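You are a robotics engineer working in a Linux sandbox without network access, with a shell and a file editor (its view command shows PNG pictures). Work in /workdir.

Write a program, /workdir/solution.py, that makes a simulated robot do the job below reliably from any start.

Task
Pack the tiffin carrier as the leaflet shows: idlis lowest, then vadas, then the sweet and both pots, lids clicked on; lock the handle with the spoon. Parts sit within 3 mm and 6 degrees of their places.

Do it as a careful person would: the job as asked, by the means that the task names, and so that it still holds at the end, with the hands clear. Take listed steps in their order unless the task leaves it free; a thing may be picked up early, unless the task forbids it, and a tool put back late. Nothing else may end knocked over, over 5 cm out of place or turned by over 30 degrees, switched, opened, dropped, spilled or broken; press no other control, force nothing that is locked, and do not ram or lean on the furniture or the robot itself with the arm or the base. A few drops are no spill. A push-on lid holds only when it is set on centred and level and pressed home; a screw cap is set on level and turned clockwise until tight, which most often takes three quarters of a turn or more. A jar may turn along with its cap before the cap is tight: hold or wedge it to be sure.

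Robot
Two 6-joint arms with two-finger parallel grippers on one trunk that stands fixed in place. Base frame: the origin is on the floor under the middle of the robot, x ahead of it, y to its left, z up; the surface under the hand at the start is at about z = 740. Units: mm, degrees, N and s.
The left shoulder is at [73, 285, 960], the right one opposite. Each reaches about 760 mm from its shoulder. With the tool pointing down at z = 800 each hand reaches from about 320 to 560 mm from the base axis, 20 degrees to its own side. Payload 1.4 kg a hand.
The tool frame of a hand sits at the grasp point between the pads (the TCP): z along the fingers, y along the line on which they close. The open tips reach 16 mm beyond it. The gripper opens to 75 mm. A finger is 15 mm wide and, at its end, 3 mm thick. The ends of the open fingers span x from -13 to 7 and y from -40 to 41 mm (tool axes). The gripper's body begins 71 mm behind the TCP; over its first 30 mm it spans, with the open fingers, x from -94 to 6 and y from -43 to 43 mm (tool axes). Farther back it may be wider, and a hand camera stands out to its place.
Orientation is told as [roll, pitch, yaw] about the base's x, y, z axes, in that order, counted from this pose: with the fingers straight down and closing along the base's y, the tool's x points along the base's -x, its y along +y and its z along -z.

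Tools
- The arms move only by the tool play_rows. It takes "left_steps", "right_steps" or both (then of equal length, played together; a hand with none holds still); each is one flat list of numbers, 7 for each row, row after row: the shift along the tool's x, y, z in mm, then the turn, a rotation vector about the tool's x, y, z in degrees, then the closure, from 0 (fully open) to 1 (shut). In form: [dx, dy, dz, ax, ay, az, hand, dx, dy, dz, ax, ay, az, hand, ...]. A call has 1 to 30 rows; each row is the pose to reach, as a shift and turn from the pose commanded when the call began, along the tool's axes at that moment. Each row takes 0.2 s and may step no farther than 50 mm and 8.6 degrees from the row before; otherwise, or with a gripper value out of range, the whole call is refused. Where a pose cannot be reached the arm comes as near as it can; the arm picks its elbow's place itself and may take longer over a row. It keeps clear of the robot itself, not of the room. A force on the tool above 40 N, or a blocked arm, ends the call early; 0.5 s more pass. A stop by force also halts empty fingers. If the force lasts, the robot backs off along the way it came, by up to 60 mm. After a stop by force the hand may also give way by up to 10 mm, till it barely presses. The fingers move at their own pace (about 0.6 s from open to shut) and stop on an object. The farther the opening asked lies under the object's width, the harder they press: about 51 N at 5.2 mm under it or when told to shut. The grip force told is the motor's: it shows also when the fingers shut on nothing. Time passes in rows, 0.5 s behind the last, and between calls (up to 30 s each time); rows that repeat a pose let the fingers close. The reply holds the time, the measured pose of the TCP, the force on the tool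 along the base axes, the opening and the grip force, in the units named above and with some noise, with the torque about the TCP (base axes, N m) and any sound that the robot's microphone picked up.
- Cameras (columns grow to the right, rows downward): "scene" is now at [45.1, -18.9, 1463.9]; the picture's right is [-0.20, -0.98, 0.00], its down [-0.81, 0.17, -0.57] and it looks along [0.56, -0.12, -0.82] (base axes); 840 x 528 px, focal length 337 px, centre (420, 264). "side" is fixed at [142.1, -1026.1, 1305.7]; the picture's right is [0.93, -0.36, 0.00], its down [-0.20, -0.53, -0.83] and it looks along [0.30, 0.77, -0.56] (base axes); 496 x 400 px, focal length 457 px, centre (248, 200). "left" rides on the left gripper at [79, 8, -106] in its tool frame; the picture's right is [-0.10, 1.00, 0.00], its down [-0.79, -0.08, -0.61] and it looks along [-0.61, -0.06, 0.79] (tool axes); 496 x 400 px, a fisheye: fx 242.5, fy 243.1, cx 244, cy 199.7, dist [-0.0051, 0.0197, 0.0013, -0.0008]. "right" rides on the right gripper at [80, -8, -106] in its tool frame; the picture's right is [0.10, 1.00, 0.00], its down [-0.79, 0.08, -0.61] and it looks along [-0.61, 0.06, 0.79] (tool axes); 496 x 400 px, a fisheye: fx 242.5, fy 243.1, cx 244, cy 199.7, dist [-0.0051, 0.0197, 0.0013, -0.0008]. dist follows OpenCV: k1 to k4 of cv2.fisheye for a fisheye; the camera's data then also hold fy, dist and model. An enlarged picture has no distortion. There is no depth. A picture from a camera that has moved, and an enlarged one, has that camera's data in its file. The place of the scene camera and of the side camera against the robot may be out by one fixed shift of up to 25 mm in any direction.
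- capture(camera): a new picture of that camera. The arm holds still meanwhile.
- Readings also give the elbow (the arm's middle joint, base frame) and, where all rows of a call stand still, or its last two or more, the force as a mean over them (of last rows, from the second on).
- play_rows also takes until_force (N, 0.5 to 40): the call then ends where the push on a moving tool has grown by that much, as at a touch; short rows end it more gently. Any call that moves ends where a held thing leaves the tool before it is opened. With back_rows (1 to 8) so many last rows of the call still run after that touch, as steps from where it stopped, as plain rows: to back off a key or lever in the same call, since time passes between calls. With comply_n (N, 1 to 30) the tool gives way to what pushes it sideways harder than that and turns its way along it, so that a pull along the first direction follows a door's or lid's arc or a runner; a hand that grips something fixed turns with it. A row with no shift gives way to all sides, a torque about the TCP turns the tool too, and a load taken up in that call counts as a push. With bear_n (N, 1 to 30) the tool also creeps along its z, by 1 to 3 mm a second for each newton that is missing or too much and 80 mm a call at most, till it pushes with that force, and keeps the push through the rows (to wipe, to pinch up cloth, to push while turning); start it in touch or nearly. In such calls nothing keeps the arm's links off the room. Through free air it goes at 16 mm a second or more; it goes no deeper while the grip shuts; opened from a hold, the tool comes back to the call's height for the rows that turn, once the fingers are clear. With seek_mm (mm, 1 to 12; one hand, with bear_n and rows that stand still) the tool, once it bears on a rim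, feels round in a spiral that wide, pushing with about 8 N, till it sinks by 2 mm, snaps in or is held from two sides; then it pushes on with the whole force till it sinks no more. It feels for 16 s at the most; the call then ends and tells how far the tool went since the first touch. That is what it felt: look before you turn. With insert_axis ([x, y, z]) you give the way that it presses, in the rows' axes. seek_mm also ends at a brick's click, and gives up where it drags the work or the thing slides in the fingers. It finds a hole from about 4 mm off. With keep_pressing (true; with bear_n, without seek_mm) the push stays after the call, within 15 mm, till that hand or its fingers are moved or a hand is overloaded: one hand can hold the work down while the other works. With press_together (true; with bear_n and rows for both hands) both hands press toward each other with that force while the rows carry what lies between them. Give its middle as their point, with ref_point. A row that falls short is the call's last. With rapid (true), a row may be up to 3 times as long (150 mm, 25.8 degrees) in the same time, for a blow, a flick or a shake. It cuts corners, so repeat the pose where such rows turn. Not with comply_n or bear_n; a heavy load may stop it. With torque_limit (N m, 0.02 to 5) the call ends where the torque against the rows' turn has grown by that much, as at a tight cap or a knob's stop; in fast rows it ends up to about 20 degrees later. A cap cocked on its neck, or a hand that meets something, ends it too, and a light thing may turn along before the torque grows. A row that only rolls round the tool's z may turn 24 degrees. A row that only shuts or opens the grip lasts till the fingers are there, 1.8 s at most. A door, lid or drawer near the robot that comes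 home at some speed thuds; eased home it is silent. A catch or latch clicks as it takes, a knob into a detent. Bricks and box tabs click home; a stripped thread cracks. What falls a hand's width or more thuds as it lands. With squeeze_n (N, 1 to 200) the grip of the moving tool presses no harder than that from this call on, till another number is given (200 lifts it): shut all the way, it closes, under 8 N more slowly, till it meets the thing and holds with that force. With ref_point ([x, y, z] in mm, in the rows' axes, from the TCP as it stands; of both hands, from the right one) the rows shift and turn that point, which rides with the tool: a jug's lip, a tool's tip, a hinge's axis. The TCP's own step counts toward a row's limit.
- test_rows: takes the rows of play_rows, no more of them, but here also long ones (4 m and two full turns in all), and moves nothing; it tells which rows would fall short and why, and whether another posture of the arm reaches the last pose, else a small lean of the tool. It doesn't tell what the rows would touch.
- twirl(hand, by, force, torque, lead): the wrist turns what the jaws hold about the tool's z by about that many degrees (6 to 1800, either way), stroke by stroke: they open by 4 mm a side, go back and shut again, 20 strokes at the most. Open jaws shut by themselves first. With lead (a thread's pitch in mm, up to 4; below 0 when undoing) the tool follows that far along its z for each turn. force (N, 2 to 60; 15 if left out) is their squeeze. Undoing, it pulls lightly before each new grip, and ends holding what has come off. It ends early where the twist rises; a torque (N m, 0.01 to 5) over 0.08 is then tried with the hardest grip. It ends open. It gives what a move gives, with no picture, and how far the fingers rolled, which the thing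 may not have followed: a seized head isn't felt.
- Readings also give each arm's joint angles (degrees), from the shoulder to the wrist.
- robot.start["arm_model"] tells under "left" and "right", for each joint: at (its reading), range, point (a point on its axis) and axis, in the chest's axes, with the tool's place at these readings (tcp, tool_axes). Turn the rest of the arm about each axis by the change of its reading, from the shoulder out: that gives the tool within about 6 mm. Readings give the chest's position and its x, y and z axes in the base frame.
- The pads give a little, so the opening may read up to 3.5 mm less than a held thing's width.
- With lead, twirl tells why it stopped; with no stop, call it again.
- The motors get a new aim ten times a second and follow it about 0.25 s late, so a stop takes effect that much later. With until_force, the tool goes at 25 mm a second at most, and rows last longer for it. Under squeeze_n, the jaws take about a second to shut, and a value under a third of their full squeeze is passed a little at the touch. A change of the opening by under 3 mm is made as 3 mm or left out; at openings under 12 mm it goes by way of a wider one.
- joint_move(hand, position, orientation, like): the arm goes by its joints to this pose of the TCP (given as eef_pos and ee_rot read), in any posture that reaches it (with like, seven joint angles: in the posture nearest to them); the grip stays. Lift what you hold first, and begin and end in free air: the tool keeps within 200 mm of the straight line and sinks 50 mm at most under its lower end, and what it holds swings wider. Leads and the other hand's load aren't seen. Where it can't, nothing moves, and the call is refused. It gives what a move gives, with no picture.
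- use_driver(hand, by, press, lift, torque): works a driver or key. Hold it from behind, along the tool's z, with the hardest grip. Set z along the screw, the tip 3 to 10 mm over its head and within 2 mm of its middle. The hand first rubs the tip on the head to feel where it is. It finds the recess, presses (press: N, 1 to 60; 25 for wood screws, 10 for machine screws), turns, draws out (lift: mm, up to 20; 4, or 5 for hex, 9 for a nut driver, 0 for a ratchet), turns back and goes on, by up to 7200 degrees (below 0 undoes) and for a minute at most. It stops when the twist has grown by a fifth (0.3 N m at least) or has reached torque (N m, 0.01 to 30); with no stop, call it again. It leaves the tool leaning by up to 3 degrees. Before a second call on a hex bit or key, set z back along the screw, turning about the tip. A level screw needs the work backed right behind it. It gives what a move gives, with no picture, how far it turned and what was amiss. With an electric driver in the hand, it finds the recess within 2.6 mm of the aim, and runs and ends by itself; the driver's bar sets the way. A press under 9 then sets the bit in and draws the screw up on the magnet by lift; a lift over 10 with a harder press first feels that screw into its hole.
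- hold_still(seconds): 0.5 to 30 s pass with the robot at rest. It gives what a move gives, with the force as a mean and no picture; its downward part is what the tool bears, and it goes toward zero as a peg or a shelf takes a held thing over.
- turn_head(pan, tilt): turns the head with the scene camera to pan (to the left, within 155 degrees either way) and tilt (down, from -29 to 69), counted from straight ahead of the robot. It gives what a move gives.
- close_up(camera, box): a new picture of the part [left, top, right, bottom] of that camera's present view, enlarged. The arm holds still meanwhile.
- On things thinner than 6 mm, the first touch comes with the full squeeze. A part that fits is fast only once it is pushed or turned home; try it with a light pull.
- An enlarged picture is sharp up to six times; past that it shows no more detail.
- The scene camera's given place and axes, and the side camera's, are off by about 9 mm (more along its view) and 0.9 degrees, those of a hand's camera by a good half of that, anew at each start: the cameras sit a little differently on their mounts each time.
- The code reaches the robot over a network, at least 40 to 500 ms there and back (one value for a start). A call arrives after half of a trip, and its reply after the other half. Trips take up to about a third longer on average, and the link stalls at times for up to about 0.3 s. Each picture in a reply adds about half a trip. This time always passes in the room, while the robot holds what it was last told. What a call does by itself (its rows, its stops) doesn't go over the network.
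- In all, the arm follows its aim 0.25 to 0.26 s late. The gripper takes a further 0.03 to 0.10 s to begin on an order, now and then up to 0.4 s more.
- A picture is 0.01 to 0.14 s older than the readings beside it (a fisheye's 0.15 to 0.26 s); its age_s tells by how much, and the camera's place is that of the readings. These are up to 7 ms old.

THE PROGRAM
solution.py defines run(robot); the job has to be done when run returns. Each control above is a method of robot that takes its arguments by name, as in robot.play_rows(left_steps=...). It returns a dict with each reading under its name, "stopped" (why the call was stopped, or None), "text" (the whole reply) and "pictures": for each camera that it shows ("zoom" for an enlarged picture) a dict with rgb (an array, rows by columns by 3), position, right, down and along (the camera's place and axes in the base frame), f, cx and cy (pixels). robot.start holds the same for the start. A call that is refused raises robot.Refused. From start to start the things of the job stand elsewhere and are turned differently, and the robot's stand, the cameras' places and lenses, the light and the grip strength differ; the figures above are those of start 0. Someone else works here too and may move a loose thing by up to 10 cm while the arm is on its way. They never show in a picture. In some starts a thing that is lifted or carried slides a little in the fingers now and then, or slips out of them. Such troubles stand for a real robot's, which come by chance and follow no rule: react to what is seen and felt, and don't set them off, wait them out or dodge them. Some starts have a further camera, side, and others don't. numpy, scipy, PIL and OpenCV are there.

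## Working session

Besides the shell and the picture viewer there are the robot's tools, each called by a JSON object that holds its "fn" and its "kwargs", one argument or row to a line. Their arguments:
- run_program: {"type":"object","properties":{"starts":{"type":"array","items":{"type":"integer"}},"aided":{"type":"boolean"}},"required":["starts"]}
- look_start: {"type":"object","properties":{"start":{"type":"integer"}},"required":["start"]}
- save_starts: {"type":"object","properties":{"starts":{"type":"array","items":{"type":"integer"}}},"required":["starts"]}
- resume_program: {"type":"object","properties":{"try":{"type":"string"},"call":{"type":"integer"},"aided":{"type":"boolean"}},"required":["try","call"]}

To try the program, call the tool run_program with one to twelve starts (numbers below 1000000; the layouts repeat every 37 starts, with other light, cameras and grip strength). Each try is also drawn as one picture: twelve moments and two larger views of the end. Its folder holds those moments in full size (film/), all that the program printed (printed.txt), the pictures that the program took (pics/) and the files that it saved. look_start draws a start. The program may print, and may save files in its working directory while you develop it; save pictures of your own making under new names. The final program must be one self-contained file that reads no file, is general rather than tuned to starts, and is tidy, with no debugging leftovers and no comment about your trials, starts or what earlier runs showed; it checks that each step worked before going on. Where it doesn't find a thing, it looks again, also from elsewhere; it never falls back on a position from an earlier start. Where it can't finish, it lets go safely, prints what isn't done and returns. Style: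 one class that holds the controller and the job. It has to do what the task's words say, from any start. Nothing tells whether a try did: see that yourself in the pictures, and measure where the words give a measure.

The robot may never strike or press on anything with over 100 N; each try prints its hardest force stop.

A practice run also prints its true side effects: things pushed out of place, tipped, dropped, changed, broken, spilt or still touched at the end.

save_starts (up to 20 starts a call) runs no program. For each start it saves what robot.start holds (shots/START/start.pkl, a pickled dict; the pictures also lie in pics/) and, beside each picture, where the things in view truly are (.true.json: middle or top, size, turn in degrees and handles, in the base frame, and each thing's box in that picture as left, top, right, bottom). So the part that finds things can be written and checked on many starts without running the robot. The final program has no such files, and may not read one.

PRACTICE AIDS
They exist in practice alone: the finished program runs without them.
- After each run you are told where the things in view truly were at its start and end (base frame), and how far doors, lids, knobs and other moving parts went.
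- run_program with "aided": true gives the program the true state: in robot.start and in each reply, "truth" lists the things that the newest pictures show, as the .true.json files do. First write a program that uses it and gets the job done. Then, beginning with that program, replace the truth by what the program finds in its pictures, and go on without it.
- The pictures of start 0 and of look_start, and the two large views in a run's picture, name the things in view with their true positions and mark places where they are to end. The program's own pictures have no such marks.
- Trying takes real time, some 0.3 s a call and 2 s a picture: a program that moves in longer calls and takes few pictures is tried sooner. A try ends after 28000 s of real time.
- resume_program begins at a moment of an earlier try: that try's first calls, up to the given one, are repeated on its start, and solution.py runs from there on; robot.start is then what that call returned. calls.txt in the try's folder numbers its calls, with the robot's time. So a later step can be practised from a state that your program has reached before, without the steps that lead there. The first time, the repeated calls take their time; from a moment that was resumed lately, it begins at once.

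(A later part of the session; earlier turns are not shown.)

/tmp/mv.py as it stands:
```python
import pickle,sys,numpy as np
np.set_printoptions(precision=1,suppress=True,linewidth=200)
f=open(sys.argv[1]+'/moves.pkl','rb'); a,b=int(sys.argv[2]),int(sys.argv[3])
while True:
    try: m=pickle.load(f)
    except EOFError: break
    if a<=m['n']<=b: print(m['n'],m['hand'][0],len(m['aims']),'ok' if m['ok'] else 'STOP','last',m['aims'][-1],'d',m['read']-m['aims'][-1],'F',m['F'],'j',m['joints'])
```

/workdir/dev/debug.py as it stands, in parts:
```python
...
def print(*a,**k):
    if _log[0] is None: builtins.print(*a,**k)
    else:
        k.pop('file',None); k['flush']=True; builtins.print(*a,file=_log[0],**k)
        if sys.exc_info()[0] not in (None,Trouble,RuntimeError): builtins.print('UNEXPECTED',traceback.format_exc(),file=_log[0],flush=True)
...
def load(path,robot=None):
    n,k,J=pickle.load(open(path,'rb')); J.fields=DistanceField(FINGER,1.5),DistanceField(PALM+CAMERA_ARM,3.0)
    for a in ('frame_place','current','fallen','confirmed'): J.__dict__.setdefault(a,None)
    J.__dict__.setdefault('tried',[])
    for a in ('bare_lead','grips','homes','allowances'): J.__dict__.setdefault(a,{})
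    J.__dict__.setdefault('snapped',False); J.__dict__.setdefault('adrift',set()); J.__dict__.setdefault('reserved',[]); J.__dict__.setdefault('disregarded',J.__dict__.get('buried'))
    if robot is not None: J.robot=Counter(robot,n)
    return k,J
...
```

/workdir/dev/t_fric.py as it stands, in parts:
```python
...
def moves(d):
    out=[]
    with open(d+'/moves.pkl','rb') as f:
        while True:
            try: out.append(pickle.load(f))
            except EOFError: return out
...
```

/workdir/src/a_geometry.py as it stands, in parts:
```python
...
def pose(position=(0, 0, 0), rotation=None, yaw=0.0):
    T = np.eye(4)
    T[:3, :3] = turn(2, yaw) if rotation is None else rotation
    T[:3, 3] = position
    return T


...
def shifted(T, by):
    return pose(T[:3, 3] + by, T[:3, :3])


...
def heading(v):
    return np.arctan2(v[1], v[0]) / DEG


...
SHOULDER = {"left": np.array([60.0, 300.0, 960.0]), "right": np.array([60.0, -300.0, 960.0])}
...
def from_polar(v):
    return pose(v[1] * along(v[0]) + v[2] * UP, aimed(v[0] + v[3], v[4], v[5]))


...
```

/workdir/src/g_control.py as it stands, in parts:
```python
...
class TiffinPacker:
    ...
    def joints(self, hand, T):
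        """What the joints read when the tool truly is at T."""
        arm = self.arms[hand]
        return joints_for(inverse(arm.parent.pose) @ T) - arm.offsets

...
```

{"fn": "run_program", "kwargs": {
  "starts": [2,41,8,14],
  "aided": true
}}

```text
start 2: the program ran to its end; ended at 2406 s after 1068 calls; force stops 0; side effects: none; picture: runs/032_start2/film.png
truly, at the start (base frame, mm): tiffin frame middle [582.0, -251.0, 833.0], turned 13.0 degrees; tiffin tin middle [613.0, -67.0, 766.0], turned -1.0 degrees; tiffin tin middle [574.0, -451.0, 766.0], turned -10.0 degrees; tiffin tin middle [595.0, 78.0, 766.0], turned -176.0 degrees; idli middle [419.0, 144.0, 755.0], turned -91.0 degrees; vada middle [341.0, 146.0, 754.0], turned -91.0 degrees; idli middle [417.0, 66.0, 755.0], turned -91.0 degrees; vada middle [339.0, 68.0, 754.0], turned -91.0 degrees; idli middle [416.0, -12.0, 755.0], turned -91.0 degrees; vada middle [338.0, -10.0, 754.0], turned -91.0 degrees; chutney pot middle [341.0, -263.0, 755.0], turned 48.0 degrees; chutney pot middle [370.0, -373.0, 755.0], turned 91.0 degrees; laddoo sweet middle [345.0, -173.0, 758.0], turned 63.0 degrees; tiffin lid middle [664.0, -645.0, 752.0], turned 148.0 degrees; carrying handle middle [420.0, -491.0, 765.0], turned -74.0 degrees; tiffin spoon middle [321.0, -611.0, 754.0], turned -96.0 degrees
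truly, at the end (base frame, mm): tiffin frame middle [358.0, -149.0, 833.0], turned 59.0 degrees; tiffin tin middle [359.0, -149.0, 770.0], turned 59.0 degrees; tiffin tin middle [359.0, -149.0, 862.0], turned 59.0 degrees; tiffin tin middle [358.0, -147.0, 816.0], turned -121.0 degrees; idli middle [383.0, -164.0, 761.0], turned -93.0 degrees; vada middle [385.0, -163.0, 806.0], turned -83.0 degrees; idli middle [334.0, -164.0, 761.0], turned -97.0 degrees; vada middle [333.0, -161.0, 806.0], turned -92.0 degrees; idli middle [360.0, -118.0, 761.0], turned -78.0 degrees; vada middle [358.0, -117.0, 806.0], turned 39.0 degrees; chutney pot middle [361.0, -119.0, 857.0], turned 66.0 degrees; chutney pot middle [334.0, -163.0, 857.0], turned 134.0 degrees; laddoo sweet middle [384.0, -164.0, 860.0], turned 12.0 degrees; tiffin lid middle [360.0, -149.0, 894.0], turned -145.0 degrees; carrying handle middle [358.0, -149.0, 931.0], turned 59.0 degrees; tiffin spoon middle [349.0, -165.0, 912.0], turned -121.0 degrees

start 41: the program ran to its end; ended at 2229 s after 1062 calls; force stops 0; side effects: none; picture: runs/032_start41/film.png
truly, at the start (base frame, mm): tiffin frame middle [532.0, -267.0, 833.0], turned 28.0 degrees; tiffin tin middle [558.0, -21.0, 766.0], turned -170.0 degrees; tiffin tin middle [467.0, -464.0, 766.0], turned -15.0 degrees; tiffin tin middle [540.0, 175.0, 766.0], turned -6.0 degrees; idli middle [378.0, 117.0, 755.0], turned -83.0 degrees; vada middle [300.0, 108.0, 754.0], turned -83.0 degrees; idli middle [387.0, 40.0, 755.0], turned -83.0 degrees; vada middle [310.0, 31.0, 754.0], turned -83.0 degrees; idli middle [396.0, -37.0, 755.0], turned -83.0 degrees; vada middle [319.0, -47.0, 754.0], turned -83.0 degrees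; chutney pot middle [382.0, -308.0, 755.0], turned -113.0 degrees; chutney pot middle [298.0, -454.0, 755.0], turned 14.0 degrees; laddoo sweet middle [353.0, -223.0, 758.0], turned 18.0 degrees; tiffin lid middle [600.0, -678.0, 752.0], turned 78.0 degrees; carrying handle middle [368.0, -680.0, 765.0], turned -73.0 degrees; tiffin spoon middle [288.0, -599.0, 754.0], turned -101.0 degrees
truly, at the end (base frame, mm): tiffin frame middle [342.0, -158.0, 833.0], turned 54.0 degrees; tiffin tin middle [343.0, -158.0, 770.0], turned -126.0 degrees; tiffin tin middle [343.0, -156.0, 816.0], turned 54.0 degrees; tiffin tin middle [343.0, -157.0, 862.0], turned -127.0 degrees; idli middle [367.0, -175.0, 761.0], turned -89.0 degrees; vada middle [365.0, -174.0, 806.0], turned -1.0 degrees; idli middle [314.0, -170.0, 761.0], turned -89.0 degrees; vada middle [316.0, -169.0, 806.0], turned -96.0 degrees; idli middle [346.0, -127.0, 761.0], turned -26.0 degrees; vada middle [344.0, -126.0, 806.0], turned 29.0 degrees; chutney pot middle [347.0, -128.0, 857.0], turned -30.0 degrees; chutney pot middle [317.0, -169.0, 857.0], turned 67.0 degrees; laddoo sweet middle [366.0, -175.0, 860.0], turned 73.0 degrees; tiffin lid middle [343.0, -157.0, 894.0], turned 143.0 degrees; carrying handle middle [342.0, -158.0, 931.0], turned 54.0 degrees; tiffin spoon middle [330.0, -174.0, 912.0], turned -127.0 degrees

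start 8: the program ran to its end; ended at 830 s after 377 calls; force stops 1, the hardest at 40 N; side effects: none; picture: runs/032_start8/film.png
truly, at the start (base frame, mm): tiffin frame middle [599.0, -228.0, 833.0], turned 9.0 degrees; tiffin tin middle [564.0, -56.0, 766.0], turned -19.0 degrees; tiffin tin middle [596.0, -417.0, 766.0], turned -136.0 degrees; tiffin tin middle [627.0, 216.0, 766.0], turned -124.0 degrees; idli middle [373.0, 168.0, 755.0], turned -88.0 degrees; vada middle [295.0, 166.0, 754.0], turned -88.0 degrees; idli middle [376.0, 90.0, 755.0], turned -88.0 degrees; vada middle [298.0, 88.0, 754.0], turned -88.0 degrees; idli middle [379.0, 12.0, 755.0], turned -88.0 degrees; vada middle [301.0, 10.0, 754.0], turned -88.0 degrees; chutney pot middle [437.0, -426.0, 755.0], turned 22.0 degrees; chutney pot middle [349.0, -390.0, 755.0], turned 100.0 degrees; laddoo sweet middle [477.0, -289.0, 758.0], turned 178.0 degrees; tiffin lid middle [541.0, -645.0, 752.0], turned -97.0 degrees; carrying handle middle [395.0, -588.0, 765.0], turned -103.0 degrees; tiffin spoon middle [262.0, -465.0, 754.0], turned -94.0 degrees
truly, at the end (base frame, mm): tiffin frame middle [406.0, -102.0, 839.0], turned 54.0 degrees; tiffin tin middle [404.0, -96.0, 776.0], turned 54.0 degrees; tiffin tin middle [406.0, -100.0, 824.0], turned -126.0 degrees; tiffin tin middle [627.0, 216.0, 766.0], turned -124.0 degrees; idli middle [423.0, -118.0, 765.0], turned -72.0 degrees; vada middle [295.0, 166.0, 754.0], turned -88.0 degrees; idli middle [376.0, -109.0, 766.0], turned -110.0 degrees; vada middle [298.0, 88.0, 754.0], turned -88.0 degrees; idli middle [403.0, -69.0, 769.0], turned -76.0 degrees; vada middle [476.0, 6.0, 750.0], turned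 -84.0 degrees; chutney pot middle [437.0, -426.0, 755.0], turned 22.0 degrees; chutney pot middle [349.0, -390.0, 755.0], turned 100.0 degrees; laddoo sweet middle [477.0, -289.0, 758.0], turned 178.0 degrees; tiffin lid middle [541.0, -645.0, 752.0], turned -97.0 degrees; carrying handle middle [395.0, -588.0, 765.0], turned -103.0 degrees; tiffin spoon middle [262.0, -465.0, 754.0], turned -94.0 degrees
FAILED RuntimeError('gave up at the first vada')

start 14: the program ran to its end; ended at 2279 s after 1080 calls; force stops 0; side effects: none; picture: runs/032_start14/film.png
truly, at the start (base frame, mm): tiffin frame middle [547.0, -155.0, 833.0], turned -86.0 degrees; tiffin tin middle [588.0, 23.0, 766.0], turned 169.0 degrees; tiffin tin middle [601.0, -330.0, 766.0], turned 147.0 degrees; tiffin tin middle [598.0, 216.0, 766.0], turned -118.0 degrees; idli middle [434.0, 248.0, 755.0], turned -94.0 degrees; vada middle [356.0, 253.0, 754.0], turned -94.0 degrees; idli middle [429.0, 171.0, 755.0], turned -94.0 degrees; vada middle [351.0, 175.0, 754.0], turned -94.0 degrees; idli middle [424.0, 93.0, 755.0], turned -94.0 degrees; vada middle [346.0, 98.0, 754.0], turned -94.0 degrees; chutney pot middle [301.0, -475.0, 755.0], turned 179.0 degrees; chutney pot middle [435.0, -110.0, 755.0], turned 83.0 degrees; laddoo sweet middle [349.0, -53.0, 758.0], turned -24.0 degrees; tiffin lid middle [635.0, -564.0, 752.0], turned -68.0 degrees; carrying handle middle [455.0, -566.0, 765.0], turned -67.0 degrees; tiffin spoon middle [372.0, -502.0, 754.0], turned -95.0 degrees
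truly, at the end (base frame, mm): tiffin frame middle [462.0, -59.0, 833.0], turned -132.0 degrees; tiffin tin middle [463.0, -58.0, 770.0], turned -132.0 degrees; tiffin tin middle [463.0, -58.0, 816.0], turned -132.0 degrees; tiffin tin middle [462.0, -58.0, 862.0], turned -132.0 degrees; idli middle [486.0, -80.0, 761.0], turned -122.0 degrees; vada middle [485.0, -77.0, 806.0], turned -125.0 degrees; idli middle [435.0, -66.0, 761.0], turned -140.0 degrees; vada middle [434.0, -67.0, 806.0], turned -134.0 degrees; idli middle [469.0, -29.0, 761.0], turned -70.0 degrees; vada middle [469.0, -29.0, 806.0], turned -170.0 degrees; chutney pot middle [434.0, -67.0, 857.0], turned -120.0 degrees; chutney pot middle [469.0, -29.0, 857.0], turned 132.0 degrees; laddoo sweet middle [483.0, -78.0, 860.0], turned -33.0 degrees; tiffin lid middle [463.0, -58.0, 894.0], turned -22.0 degrees; carrying handle middle [461.0, -59.0, 931.0], turned 49.0 degrees; tiffin spoon middle [449.0, -72.0, 912.0], turned -132.0 degrees
```

```bash
cd /workdir; W=200 dev/lg 032_start8 3 | cut -c1-220 | head -90
```

```text
== 032_start8
STEP 3 the tin for the idlis call 76 t 136 real 246 cpu 34
#76 TAKE tin0 right tilt 22 side 0 room 23/10 at [566 -59 740]
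#86 taken True [-0.8 -0.4 0.7 -1.8 0.5 -0.1]
#102 seat [0.86 -0.53 -0.65]
#106 tin off [-0.30 1.32 -0.06 -0.21 0.59 -0.14]
TRUE in frame: tin[-0.0 0.0 30.0]y0t0
STEP 4 the first idli call 106 t 201 real 363 cpu 40
#106 TAKE idli1 left tilt 26 side 8 room 19/6 at [381 10 744]
#119 taken True [0.4 -0.1 -0.4 -0.3 -0.7 0.1]
#131 seat [0.46 -1.12 0.50]
#132 seat [1.43 -0.25 0.24]
#133 seat [-0.62 -0.15 0.07]
#138 off [12.43 27.39] [-0.00 -0.00]
#138 push [-9.03 21.24 -0.00] 5.22 0.00 [36.00 12.00] 8.00
#152 pushed [-0.28 -0.47 0.00] [-0.2, -1.3, 0.5]
#156 slide error [1.87 0.95 -0.00]
#156 off [4.02 8.02] [0.56 0.28]
#156 push [-3.74 8.15 -0.00] 6.84 0.00 [30.00 12.00] 8.00
#171 pushed [0.03 -0.33 0.00] [1.6, -1.6, -0.8]
#175 slide error [0.55 -0.20 0.00]
#175 off [0.79 0.03] [0.92 0.15]
TRUE in frame: tin[0.0 -0.0 30.0]y0t0 idli[-24.4 -15.9 21.0]y49t0
STEP 5 the second idli call 175 t 364 real 624 cpu 60
#175 TAKE idli0 left tilt 32 side -8 room 14/5 at [373 89 744]
#185 taken True [0.7 -0.2 -1.0 -0.2 -1.5 0.3]
#199 seat [0.52 -1.48 2.96]
#200 seat [-0.07 -0.57 0.26]
#205 off [-10.59 28.85] [1.06 -0.08] [0.00 -0.00]
#205 push [-22.65 6.73 -0.00] 4.97 0.00 [42.00 -12.00] 0.00
#223 pushed [0.22 0.22 0.00] [1.1, -1.9, -0.9]
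#227 slide error [-0.36 1.06 -0.00]
#227 off [-2.27 8.09] [0.91 -0.10] [-0.11 0.32]
#227 push [-7.73 3.31 0.00] 8.00 0.00 [47.00 -17.00] -8.00
#243 pushed [0.54 0.09 0.00] [1.6, -0.3, -0.4]
#247 slide error [-1.18 1.21 -0.00]
#247 off [-1.59 1.57] [0.91 -0.14] [-0.88 1.10]
#247 push [-2.22 -0.25 0.00] 5.39 0.00 [47.00 -17.00] -8.00
#262 pushed [0.52 -0.01 -0.00] [-0.2, -0.5, -0.4]
#266 slide error [-1.56 -0.58 0.00]
#266 off [-1.88 -0.17] [0.74 -0.10] [-1.89 0.72]
TRUE in frame: tin[0.8 0.6 30.0]y0t0 idli[24.8 -14.7 21.0]y16t0 idli[-24.3 -14.5 21.0]y49t0
STEP 6 the third idli call 266 t 577 real 943 cpu 88
#266 TAKE idli2 left tilt 44 side 0 room 16/7 at [371 167 744]
#277 taken True [-0.3 -0.1 -1.1 -0.4 0.6 -0.1]
#290 seat [0.87 -1.28 2.50]
#291 seat [-0.14 0.56 -0.56]
#296 off [-1.71 -0.13] [0.91 0.05] [-0.36 0.75] [0.00 0.75]
TRUE in frame: tin[0.8 0.6 30.0]y0t0 idli[0.3 29.8 21.0]y52t0 idli[24.8 -14.7 21.0]y16t0 idli[-24.3 -14.5 21.0]y49t0
STEP 7 the tin for the vadas call 296 t 648 real 1068 cpu 98
#296 TAKE tin1 right tilt 12 side 0 room 27/17 at [594 -419 740]
#309 taken True [0.1 -0.2 0.6 -1.4 -0.6 0.4]
#322 seat [0.78 0.53 -0.59]
#326 tin off [-0.84 0.04 -0.69 -0.31 -0.83 -0.35]
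TRUE in frame: tin[0.8 0.6 30.0]y0t0 tin[0.0 -0.0 76.0]y-0t0 idli[0.3 29.8 21.0]y52t0 idli[24.8 -14.7 21.0]y16t0 idli[-24.3 -14.5 21.0]y49t0
STEP 8 the first vada call 326 t 717 real 1177 cpu 103
#326 TAKE vada0 left tilt 26 side 8 room 17/5 at [299 9 744]
#337 taken False
#337 TAKE vada0 left tilt 26 side 8 room 31/5 at [366 55 744]
#348 taken True [-0.0 -0.0 -1.1 -0.1 -1.8 -0.3]
#351 STOP r9 the force on the t
#353 moving left
TROUBLE the vada does not go to its place @put_in/set_in/insert
#355 RECOVER 1
TRUE in frame: tin[0.0 0.0 30.0]y0t0 tin[-0.8 -0.6 76.0]y0t0 idli[0.7 29.4 21.0]y52t0 idli[24.5 -14.8 21.0]y16t0 idli[-24.6 -15.4 21.0]y49t0 vada[-13.7 -29.8 70.0]y50t3
#358 anchor [5.40 8.86 -9.74 -0.66 1.45 0.18] [1.73 1.01 3.96 -0.30 0.39 0.08]
#361 STOP r6 the force on the t
#367 anchor [2.74 -0.86 4.78 0.13 1.19 0.37] [0.37 -0.12 0.78 -0.00 0.19 0.05]
TROUBLE lost the carrier @recover/recover/find_stack
#372 RECOVER 2
TRUE in frame: frame[0.0 0.0 99.0]y0t6 tin[-3.7 -5.1 36.0]y0t6 tin[-1.6 -1.2 84.0]y0t8 idli[3.0 23.2 25.0]y54t6 idli[23.3 -20.2 26.0]y16t6 idli[-24.9 -21.8 29.0]y50t6
TROUBLE lost the carrier @recover/recover/find_stack
#374 RECOVER 3
TRUE in frame: frame[0.0 0.0 99.0]y0t6 tin[-3.7 -5.1 36.0]y0t6 tin[-1.6 -1.2 84.0]y0t8 idli[3.0 23.2 25.0]y54t6 idli[23.3 -20.2 26.0]y16t6 idli[-24.9 -21.8 29.0]y50t6
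TROUBLE lost the carrier @recover/recover/find_stack
```

View /workdir/runs/032_start8/film.png

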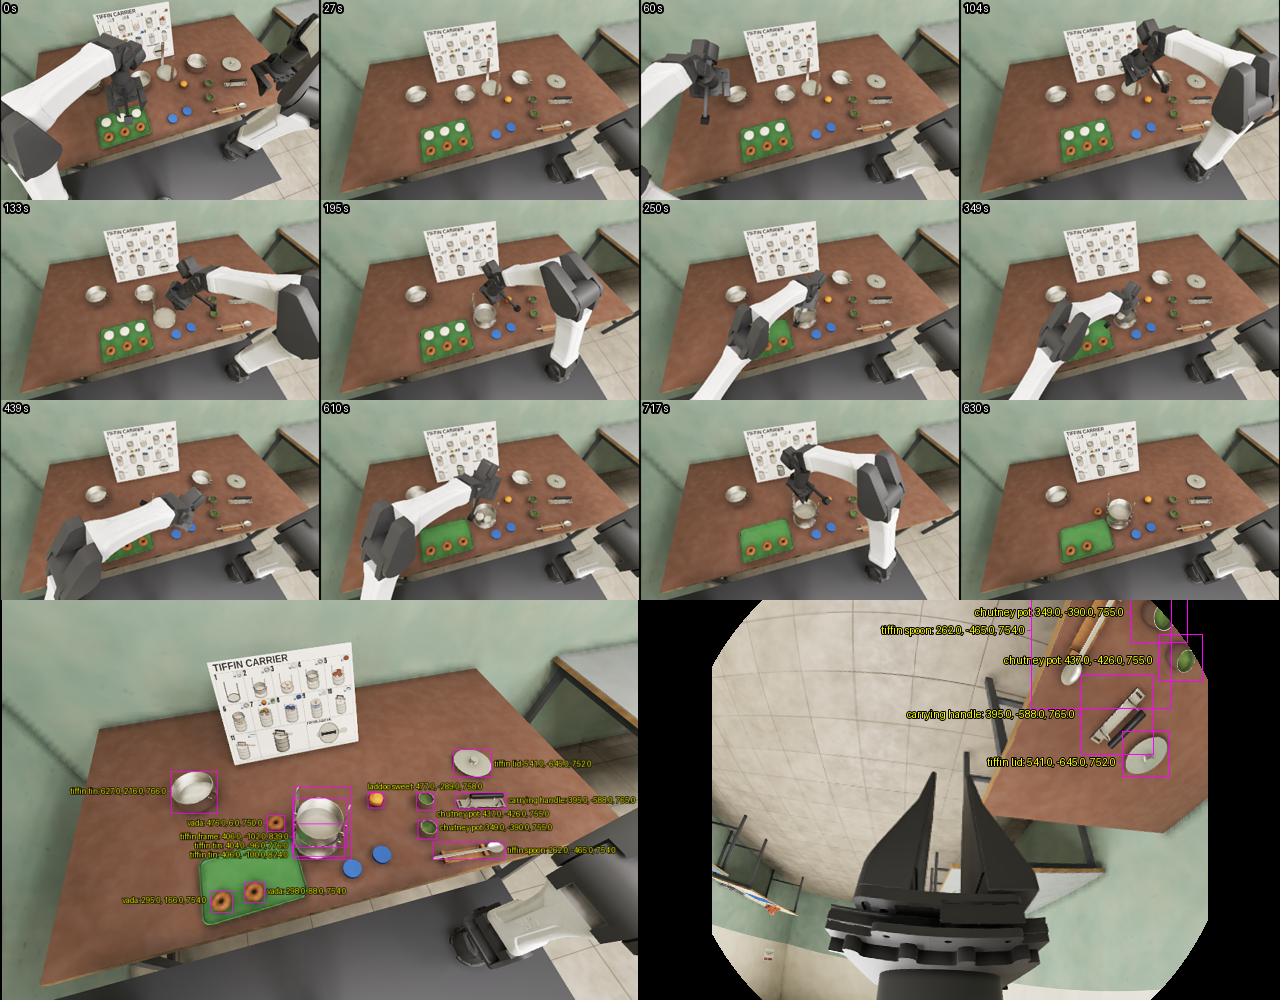

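```bash
cd /workdir; awk '/^STEP 8/{on=1} on' runs/032_start8/log.txt | grep -v "^  File\|^    [a-z]" | cut -c1-230 | sed -n 1,75p; python /tmp/mv.py runs/032_start8 349 364
```

```text
STEP 8 the first vada call 326 t 717 real 1177 cpu 103
  #326 TAKE vada0 left tilt 26 side 8 room 17/5 at [299 9 744]
      #328 travel right to [-85 255 50 0 16 0] miss 1.3
      #329 gap left 64 {} -> 64.3 F 0.1
      #331 travel left to [-51 372 -162 2 26 8] miss 2.2
      ~332 l vada0 REJ2 sc 0.11 sh 0.63 su 3 ch [8.8 -5.8 0.8 -0.0 -0.2 -0.4] pr [1.7 1.5 1.2]
      #334 travel left to [70 255 50 0 16 0] miss 2.1
      ~336 s vada1 ok1 sc 0.94 sh 1.00 su 0 ch [-0.0 -0.0 0.0 0.0 -0.0 -0.0] pr [8.0 8.0 0.9]
      ~337 s vada2 ok1 sc 0.94 sh 1.00 su 0 ch [-0.3 -0.2 -0.0 0.0 -0.0 -0.1] pr [8.0 8.0 1.0]
      ~336 s vada0 ok1 sc 0.95 sh 1.00 su 0 ch [-0.3 -0.1 0.0 0.0 -0.0 -0.0] pr [8.0 8.0 0.9]
  #337 taken False
  #337 TAKE vada0 left tilt 26 side 8 room 31/5 at [366 55 744]
      #338 gap left 64 {} -> 64.3 F 0.0
      #340 travel left to [-39 386 -162 -1 26 8] miss 2.4
      ~341 l vada0 ok1 sc 0.71 sh 1.00 su 1 ch [-0.6 -0.3 -0.6 0.0 -0.0 -0.1] pr [1.7 1.5 1.3]
      #342 reach left 10.0>0.5 in 1 off [-0.4 0.1 -0.3] lead [0.7 -0.1 0.3 -0.1 -0.1 0.1] F [-1.0 -1.0 1.1]
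      ~343 l vada0 ok1 sc 0.69 sh 1.00 su 1 ch [0.1 -0.3 -0.0 0.0 -0.1 -0.3] pr [0.9 0.4 0.8]
      #345 reach left 12.2>0.7 in 2 off [-0.3 0.3 -0.7] lead [1.0 -0.4 0.1 -0.2 -0.0 0.2] F [0.3 0.0 0.0]
      #346 gap left 0 {'squeeze_n': 1.5} -> 46.2 F 4.9
      ~348 l vada0 ok1 sc 0.68 sh 1.00 su 2 ch [0.7 -0.1 -0.3 -0.1 -2.1 -0.2] pr [1.6 0.9 1.1]
  #348 taken True in hand off [-0.0 -0.0 -1.1 -0.1 -1.8 -0.3]
      #349 travel left to [-50 557 -85 21 24 8] miss 31.9
      ~350 l tin1 ok1 sc 0.71 sh 0.71 su 2 ch [2.6 -0.4 0.5 0.1 -0.1 -0.2] pr [2.0 1.8 1.6]
      ~350 l vada0 ok1 sc 0.78 sh 1.00 su 1 ch [0.5 0.1 -0.3 -0.0 -0.6 -0.1] pr [1.0 0.2 0.7]
   #351 STOPPED play_rows: stopped in row 9 (left hand): the force on the tool changed by as much as was asked; the commanded pose now lies on the row's line, as far along as the tool got
   #353 NOTE moving left
      ~355 l vada0 REJ2 sc 0.29 sh 0.80 su 11 ch [3.4 -1.0 18.2 2.7 4.8 -0.3] pr [2.2 2.1 2.2]
   TROUBLE the vada does not go to its place @ run/debug_run/attempt/put_in/set_in/insert
the first vada: the vada does not go to its place
  #355 RECOVER 1
   TRUE in frame: frame[0.0 0.0 93.0]y0t0 tin[0.0 0.0 30.0]y0t0 tin[-0.8 -0.6 76.0]y0t0 idli[0.7 29.4 21.0]y52t0 idli[24.5 -14.8 21.0]y16t0 idli[-24.6 -15.4 21.0]y49t0 vada[-13.7 -29.8 70.0]y50t3
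   #358 NOTE anchor [5.40 8.86 -9.74 -0.66 1.45 0.18] [1.73 1.01 3.96 -0.30 0.39 0.08]
      #359 travel left to [-36 539 -161 -3 24 8] miss 4.5
      ~360 l vada0 ok2 sc 0.77 sh 0.90 su 17 ch [4.8 -1.2 1.9 -5.8 -16.9 -0.2] pr [2.3 2.1 2.2]
   #361 STOPPED play_rows: stopped in row 6 (left hand): the force on the tool passed its limit at 40 N (the readings are from after the stop); the commanded pose is now the measured one
      #361 reach left 25.8>21.2 in 1 off [14.0 -15.3 6.4] lead [-0.8 1.4 1.9 0.7 0.6 0.2] F [-1.4 1.5 -0.6]
      #363 gap left 61 {} -> 60.9 F 0.0
      ~365 l vada0 ok2 sc 0.53 sh 0.97 su 1 ch [-1.7 1.5 -0.7 0.0 0.1 -0.2] pr [2.5 2.1 1.4]
   #367 NOTE anchor [2.74 -0.86 4.78 0.13 1.19 0.37] [0.37 -0.12 0.78 -0.00 0.19 0.05]
      #369 travel left to [70 255 50 0 16 0] miss 2.8
      ~370 s tin1 REJ2 sc 0.32 sh 0.95 su 14 ch [-18.3 -13.9 -0.0 0.0 -0.0 -1.0] pr [1.5 1.5 0.6]
      ~371 s tin1 ok2 sc 0.45 sh 0.96 su 3 ch [-20.3 -13.9 -0.1 -0.0 0.0 -1.0] pr [35.0 35.0 0.6]
      ~372 s frame0 REJ2 sc 0.31 sh 0.70 su 4 ch [-7.7 -6.4 0.0 -0.0 0.0 3.8] pr [0.4 0.5 0.6]
   TROUBLE lost the carrier @ run/debug_run/attempt/recover/recover/find_stack
the first vada: lost the carrier
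  #372 RECOVER 2
   TRUE in frame: frame[0.0 0.0 99.0]y0t6 tin[-3.7 -5.1 36.0]y0t6 tin[-1.6 -1.2 84.0]y0t8 idli[3.0 23.2 25.0]y54t6 idli[23.3 -20.2 26.0]y16t6 idli[-24.9 -21.8 29.0]y50t6
      ~373 s tin1 REJ2 sc 0.32 sh 0.90 su 1 ch [-0.8 0.2 -0.0 -0.0 0.0 0.1] pr [0.4 0.5 0.6]
      ~374 s tin1 REJ2 sc 0.42 sh 0.91 su 2 ch [-2.8 1.3 -0.0 -0.0 0.0 -1.1] pr [35.0 35.0 0.6]
   TROUBLE lost the carrier @ run/debug_run/attempt/recover/recover/find_stack
the first vada: lost the carrier
  #374 RECOVER 3
   TRUE in frame: frame[0.0 0.0 99.0]y0t6 tin[-3.7 -5.1 36.0]y0t6 tin[-1.6 -1.2 84.0]y0t8 idli[3.0 23.2 25.0]y54t6 idli[23.3 -20.2 26.0]y16t6 idli[-24.9 -21.8 29.0]y50t6
      ~375 s tin1 REJ2 sc 0.41 sh 0.90 su 1 ch [-2.8 1.2 -0.0 -0.0 0.1 -1.1] pr [35.0 35.0 0.6]
      ~376 s tin1 ok2 sc 0.46 sh 0.91 su 0 ch [-0.8 -0.2 0.0 0.0 0.0 0.1] pr [49.5 49.5 0.6]
      ~377 s frame0 REJ2 sc 0.30 sh 0.69 su 3 ch [-7.4 -6.2 0.0 -0.0 -0.0 2.7] pr [0.4 0.5 0.5]
   TROUBLE lost the carrier @ run/debug_run/attempt/recover/recover/find_stack
the first vada: lost the carrier
Traceback (most recent call last):
RuntimeError: gave up at the first vada

349 l 15 ok last [-55.6  54.7  40.6  62.1  16.3 -24.5] d [ 0.1 -0.6  0.7 -0.5 -0.3  0.3] F [-0.6, 1.9, -0.2] j [55.5, 54.0, 0.0, 41.4, 61.6, 106.0, 24.1]
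351 l 9 STOP last [-54.5  71.7  25.3  72.   15.7 -23.4] d [-0.4  0.  -1.4 -1.2 -0.   0.1] F [-0.6, 0.8, -0.1] j [54.9, 71.6, 0.0, 24.1, 70.7, 105.7, 23.4]
352 l 9 ok last [-54.8  71.2  25.3  81.2  15.6 -23.4] d [-0.6  1.  -1.1 -3.9  0.3 -0. ] F [-1.9, 2.4, -0.9] j [55.3, 72.3, 0.0, 23.9, 77.4, 105.9, 23.4]
354 l 2 ok last [-54.8  71.2  25.3  81.2  15.6 -23.4] d [-0.5  1.2 -0.3 -2.9  0.1 -0. ] F [2.5, -3.7, 0.4] j [55.2, 72.5, 0.0, 24.8, 78.3, 105.7, 23.4]
356 l 6 ok last [-55.1  74.6  25.3  83.   15.6 -23.5] d [-0.3  0.4 -4.3 -6.   0.1  1. ] F [2.5, -2.8, 5.3] j [55.4, 74.6, 0.0, 21.8, 76.6, 105.8, 22.5]
357 l 16 ok last [-56.3  63.3  26.8  83.   15.7 -23.7] d [-0.4  1.   0.3 -2.8  0.  -0.1] F [0.3, -0.8, 0.1] j [56.7, 64.4, 0.0, 27.0, 80.2, 105.8, 23.8]
359 l 19 ok last [-39.7  53.7  66.9  32.6   7.1   1.1] d [ 0.1 -0.2 -0.   0.7  0.2 -0.3] F [-1.0, 1.1, -0.3] j [39.6, 53.5, 0.0, 66.8, 33.3, 97.2, -0.9]
361 l 13 STOP last [-41.6  83.8  25.3  72.6  13.    0.6] d [  0.8 -11.4  12.9 -14.4  -1.8   0.2] F [-1.4, 1.5, -0.6] j [40.9, 72.3, 0.0, 38.3, 58.1, 101.2, -0.8]
362 l 11 ok last [-41.6  84.8  25.3  71.6  13.1   0.6] d [-0.2 -5.5  0.9 -5.1  1.  -0.1] F [-5.8, 4.7, 13.5] j [41.8, 79.3, 0.0, 26.1, 66.5, 104.0, -0.5]
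363 l 2 ok last [-41.6  84.8  25.3  71.6  13.1   0.6] d [ 0.  -5.8  0.9 -5.1  1.8  0.3] F [-3.9, 4.4, 13.8] j [41.6, 79.1, 0.0, 26.2, 66.5, 104.8, -0.9]
364 l 8 ok last [-41.5  81.6  25.3  76.2  14.7   0.9] d [ 0.  -2.4  1.5 -2.7  0.5 -0.3] F [-1.4, 1.3, 0.3] j [41.5, 79.5, 0.0, 26.2, 73.8, 105.2, -0.6]
```

```bash
cd /workdir; sed -n 95,175p src/a_geometry.py; cat > /tmp/q.py <<'EOF'
exec(open('/workdir/dev/debug.py').read())
k,J=load('runs/032_start8/ckrec1.pkl')
T=shifted(from_polar([-50,557,-85,21,24,8]),SHOULDER['left']); print(J.joints('left',T), J.arms['left'].offsets, J.lead['left'])
print(J.frame.position, heading(J.frame.pose[:,0]), J.frame_place[:3,3],heading(J.frame_place[:,0]))
with open('runs/032_start8/moves.pkl','rb') as f:
    while True:
        try: m=pickle.load(f)
        except EOFError: break
        if m['n'] in (351,): print(m['aims'])
EOF
python /tmp/q.py
```

```text
HANDS = ("left", "right")
SHOULDER = {"left": np.array([60.0, 300.0, 960.0]), "right": np.array([60.0, -300.0, 960.0])}
SHOULDER_OUT, UPPER_ARM, FOREARM, WRIST_LINK, FOREARM_BEND = 20.0, 264.0, 252.25, 74.0, 13.76
WRIST_TO_TCP = np.array([44.0, 0.0, 166.3])
TOOL_DOWN = np.diag([-1.0, 1.0, -1.0])
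FULL_GAP = 75.0
# Joints: swing, shoulder, elbow, wrist pitch, wrist side tilt, roll.
JOINT_LOW = np.array([-140.0, -88.0, FOREARM_BEND + 14.5, -80.0, -88.0, -118.0])
JOINT_HIGH = np.array([140.0, 118.0, 175.0, 80.0, 88.0, 118.0])
STAND = np.array([146.0, 375, 1010])  # how far the robot's own stand reaches ahead, sideways and up
OVERRUN = 3.0  # how far a correction may go beyond that range
LEAD_LIMIT = np.array([5, 5, 8, 2, 2, 2])
SHAKE = np.outer([1, -0.8, 0.6, -0.45, 0.3, -0.15, 0], [0.4, 1.2, -0.8, 0.5, -0.5, 0.5])


def arm_chain(q):
    """The tool's pose, a point on each joint's axis, and the axes."""
    out, side = along(q[0]), along(q[0] + 90)
    rises = np.array([90 - q[1], 90 + FOREARM_BEND - q[1] - q[2], 90 - q[1] - q[2] - q[3]]) * DEG
    points = [0 * out, SHOULDER_OUT * out]
    for length, rise in zip((UPPER_ARM, FOREARM, WRIST_LINK), rises):
        points.append(points[-1] + length * (np.cos(rise) * out + np.sin(rise) * UP))
    link = turn(2, q[0]) @ turn(1, q[1] + q[2] + q[3] - 180)
    R = link @ turn(0, q[4]) @ TOOL_DOWN @ turn(2, q[5])
    return (pose(points[-1] + R @ WRIST_TO_TCP, R), np.array(points + points[-1:]),
            np.array([UP, side, side, side, link[:, 0], R[:, 2]]))


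def joints_for(T):
    """Joint angles for a tool pose; beyond reach the elbow's angle comes out below its range."""
    wrist = T[:3, 3] - T[:3, :3] @ WRIST_TO_TCP
    swing = heading(wrist)
    R = turn(2, -swing) @ T[:3, :3]
    tilt, side = np.arctan2(R[0, 2], -R[2, 2]) / DEG, np.arcsin(np.clip(R[1, 2], -1, 1)) / DEG
    roll = heading((turn(1, -tilt) @ turn(0, side) @ TOOL_DOWN).T @ R[:, 0])
    out = np.hypot(*wrist[:2]) - SHOULDER_OUT - WRIST_LINK * np.sin(tilt * DEG)
    up = wrist[2] + WRIST_LINK * np.cos(tilt * DEG)
    cosine = (out ** 2 + up ** 2 - UPPER_ARM ** 2 - FOREARM ** 2) / (2 * UPPER_ARM * FOREARM)
    bend = np.arccos(np.clip(cosine, -1, 1))
    shoulder = 90 - (np.arctan2(up, out) + np.arctan2(
        FOREARM * np.sin(bend), UPPER_ARM + FOREARM * np.cos(bend))) / DEG
    elbow = bend / DEG + FOREARM_BEND
    return np.array([swing, shoulder, elbow, 180 - tilt - shoulder - elbow, side, roll])


def joint_margin(q):
    return min((q - JOINT_LOW).min(), (JOINT_HIGH - q).min())


def aimed(yaw, tilt, side=0.0):
    """Tool axes: the fingers tilted from straight down toward the heading yaw, and sideways."""
    return turn(2, yaw) @ turn(1, -tilt) @ turn(0, side) @ TOOL_DOWN


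def to_polar(T):
    """A tool pose as azimuth, radius, height, yaw against the azimuth, tilt and side tilt."""
    R, azimuth = T[:3, :3] @ TOOL_DOWN, heading(T[:3, 3])
    return np.array([azimuth, np.hypot(*T[:2, 3]), T[2, 3], wrap(heading(R[:, 0]) - azimuth),
                     np.arcsin(R[2, 0]) / DEG, np.arctan2(R[2, 1], R[2, 2]) / DEG])


def from_polar(v):
    return pose(v[1] * along(v[0]) + v[2] * UP, aimed(v[0] + v[3], v[4], v[5]))


def steps_between(A, B, shift, angle):
    """How many steps of at most this shift and angle lead from one pose to another."""
    way = to_vector(inverse(A) @ B)
    return int(np.ceil(max(np.linalg.norm(way[:3]) / shift, np.linalg.norm(way[3:]) / angle, 1e-3)))


def blend(A, B, share):
    way = to_vector(inverse(A) @ B)
    return A @ from_vector(share * way)


# ---------------------------------------------------------------- cameras

def camera_pose(picture):
    return trued(pose(picture["position"], np.c_[picture["right"], picture["down"], picture["along"]]))
[-54.55  66.23  25.18  65.74  15.87 -23.03] [ 0.37  0.73 -0.07  4.04  0.97 -1.15] [ 1.03 -0.44  0.07 -0.2  -0.03  0.16]
[ 404.8  -130.79  740.1 ] -128.79735589529975 [ 410. -130.  740.] -128.85601358542897
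[[-55.26  55.55  39.41  61.99  15.95 -24.13]
 [-55.14  56.97  37.6   62.47  15.92 -24.03]
 [-55.03  58.48  35.59  63.05  15.89 -23.93]
 [-54.91  60.12  33.32  63.76  15.86 -23.83]
 [-54.8   61.93  30.67  64.67  15.83 -23.73]
 [-54.69  64.02  27.46  65.88  15.8  -23.64]
 [-54.58  66.68  25.26  67.69  15.78 -23.54]
 [-54.53  68.72  26.05  69.53  15.76 -23.5 ]
 [-54.48  71.71  25.26  71.99  15.75 -23.45]]
```

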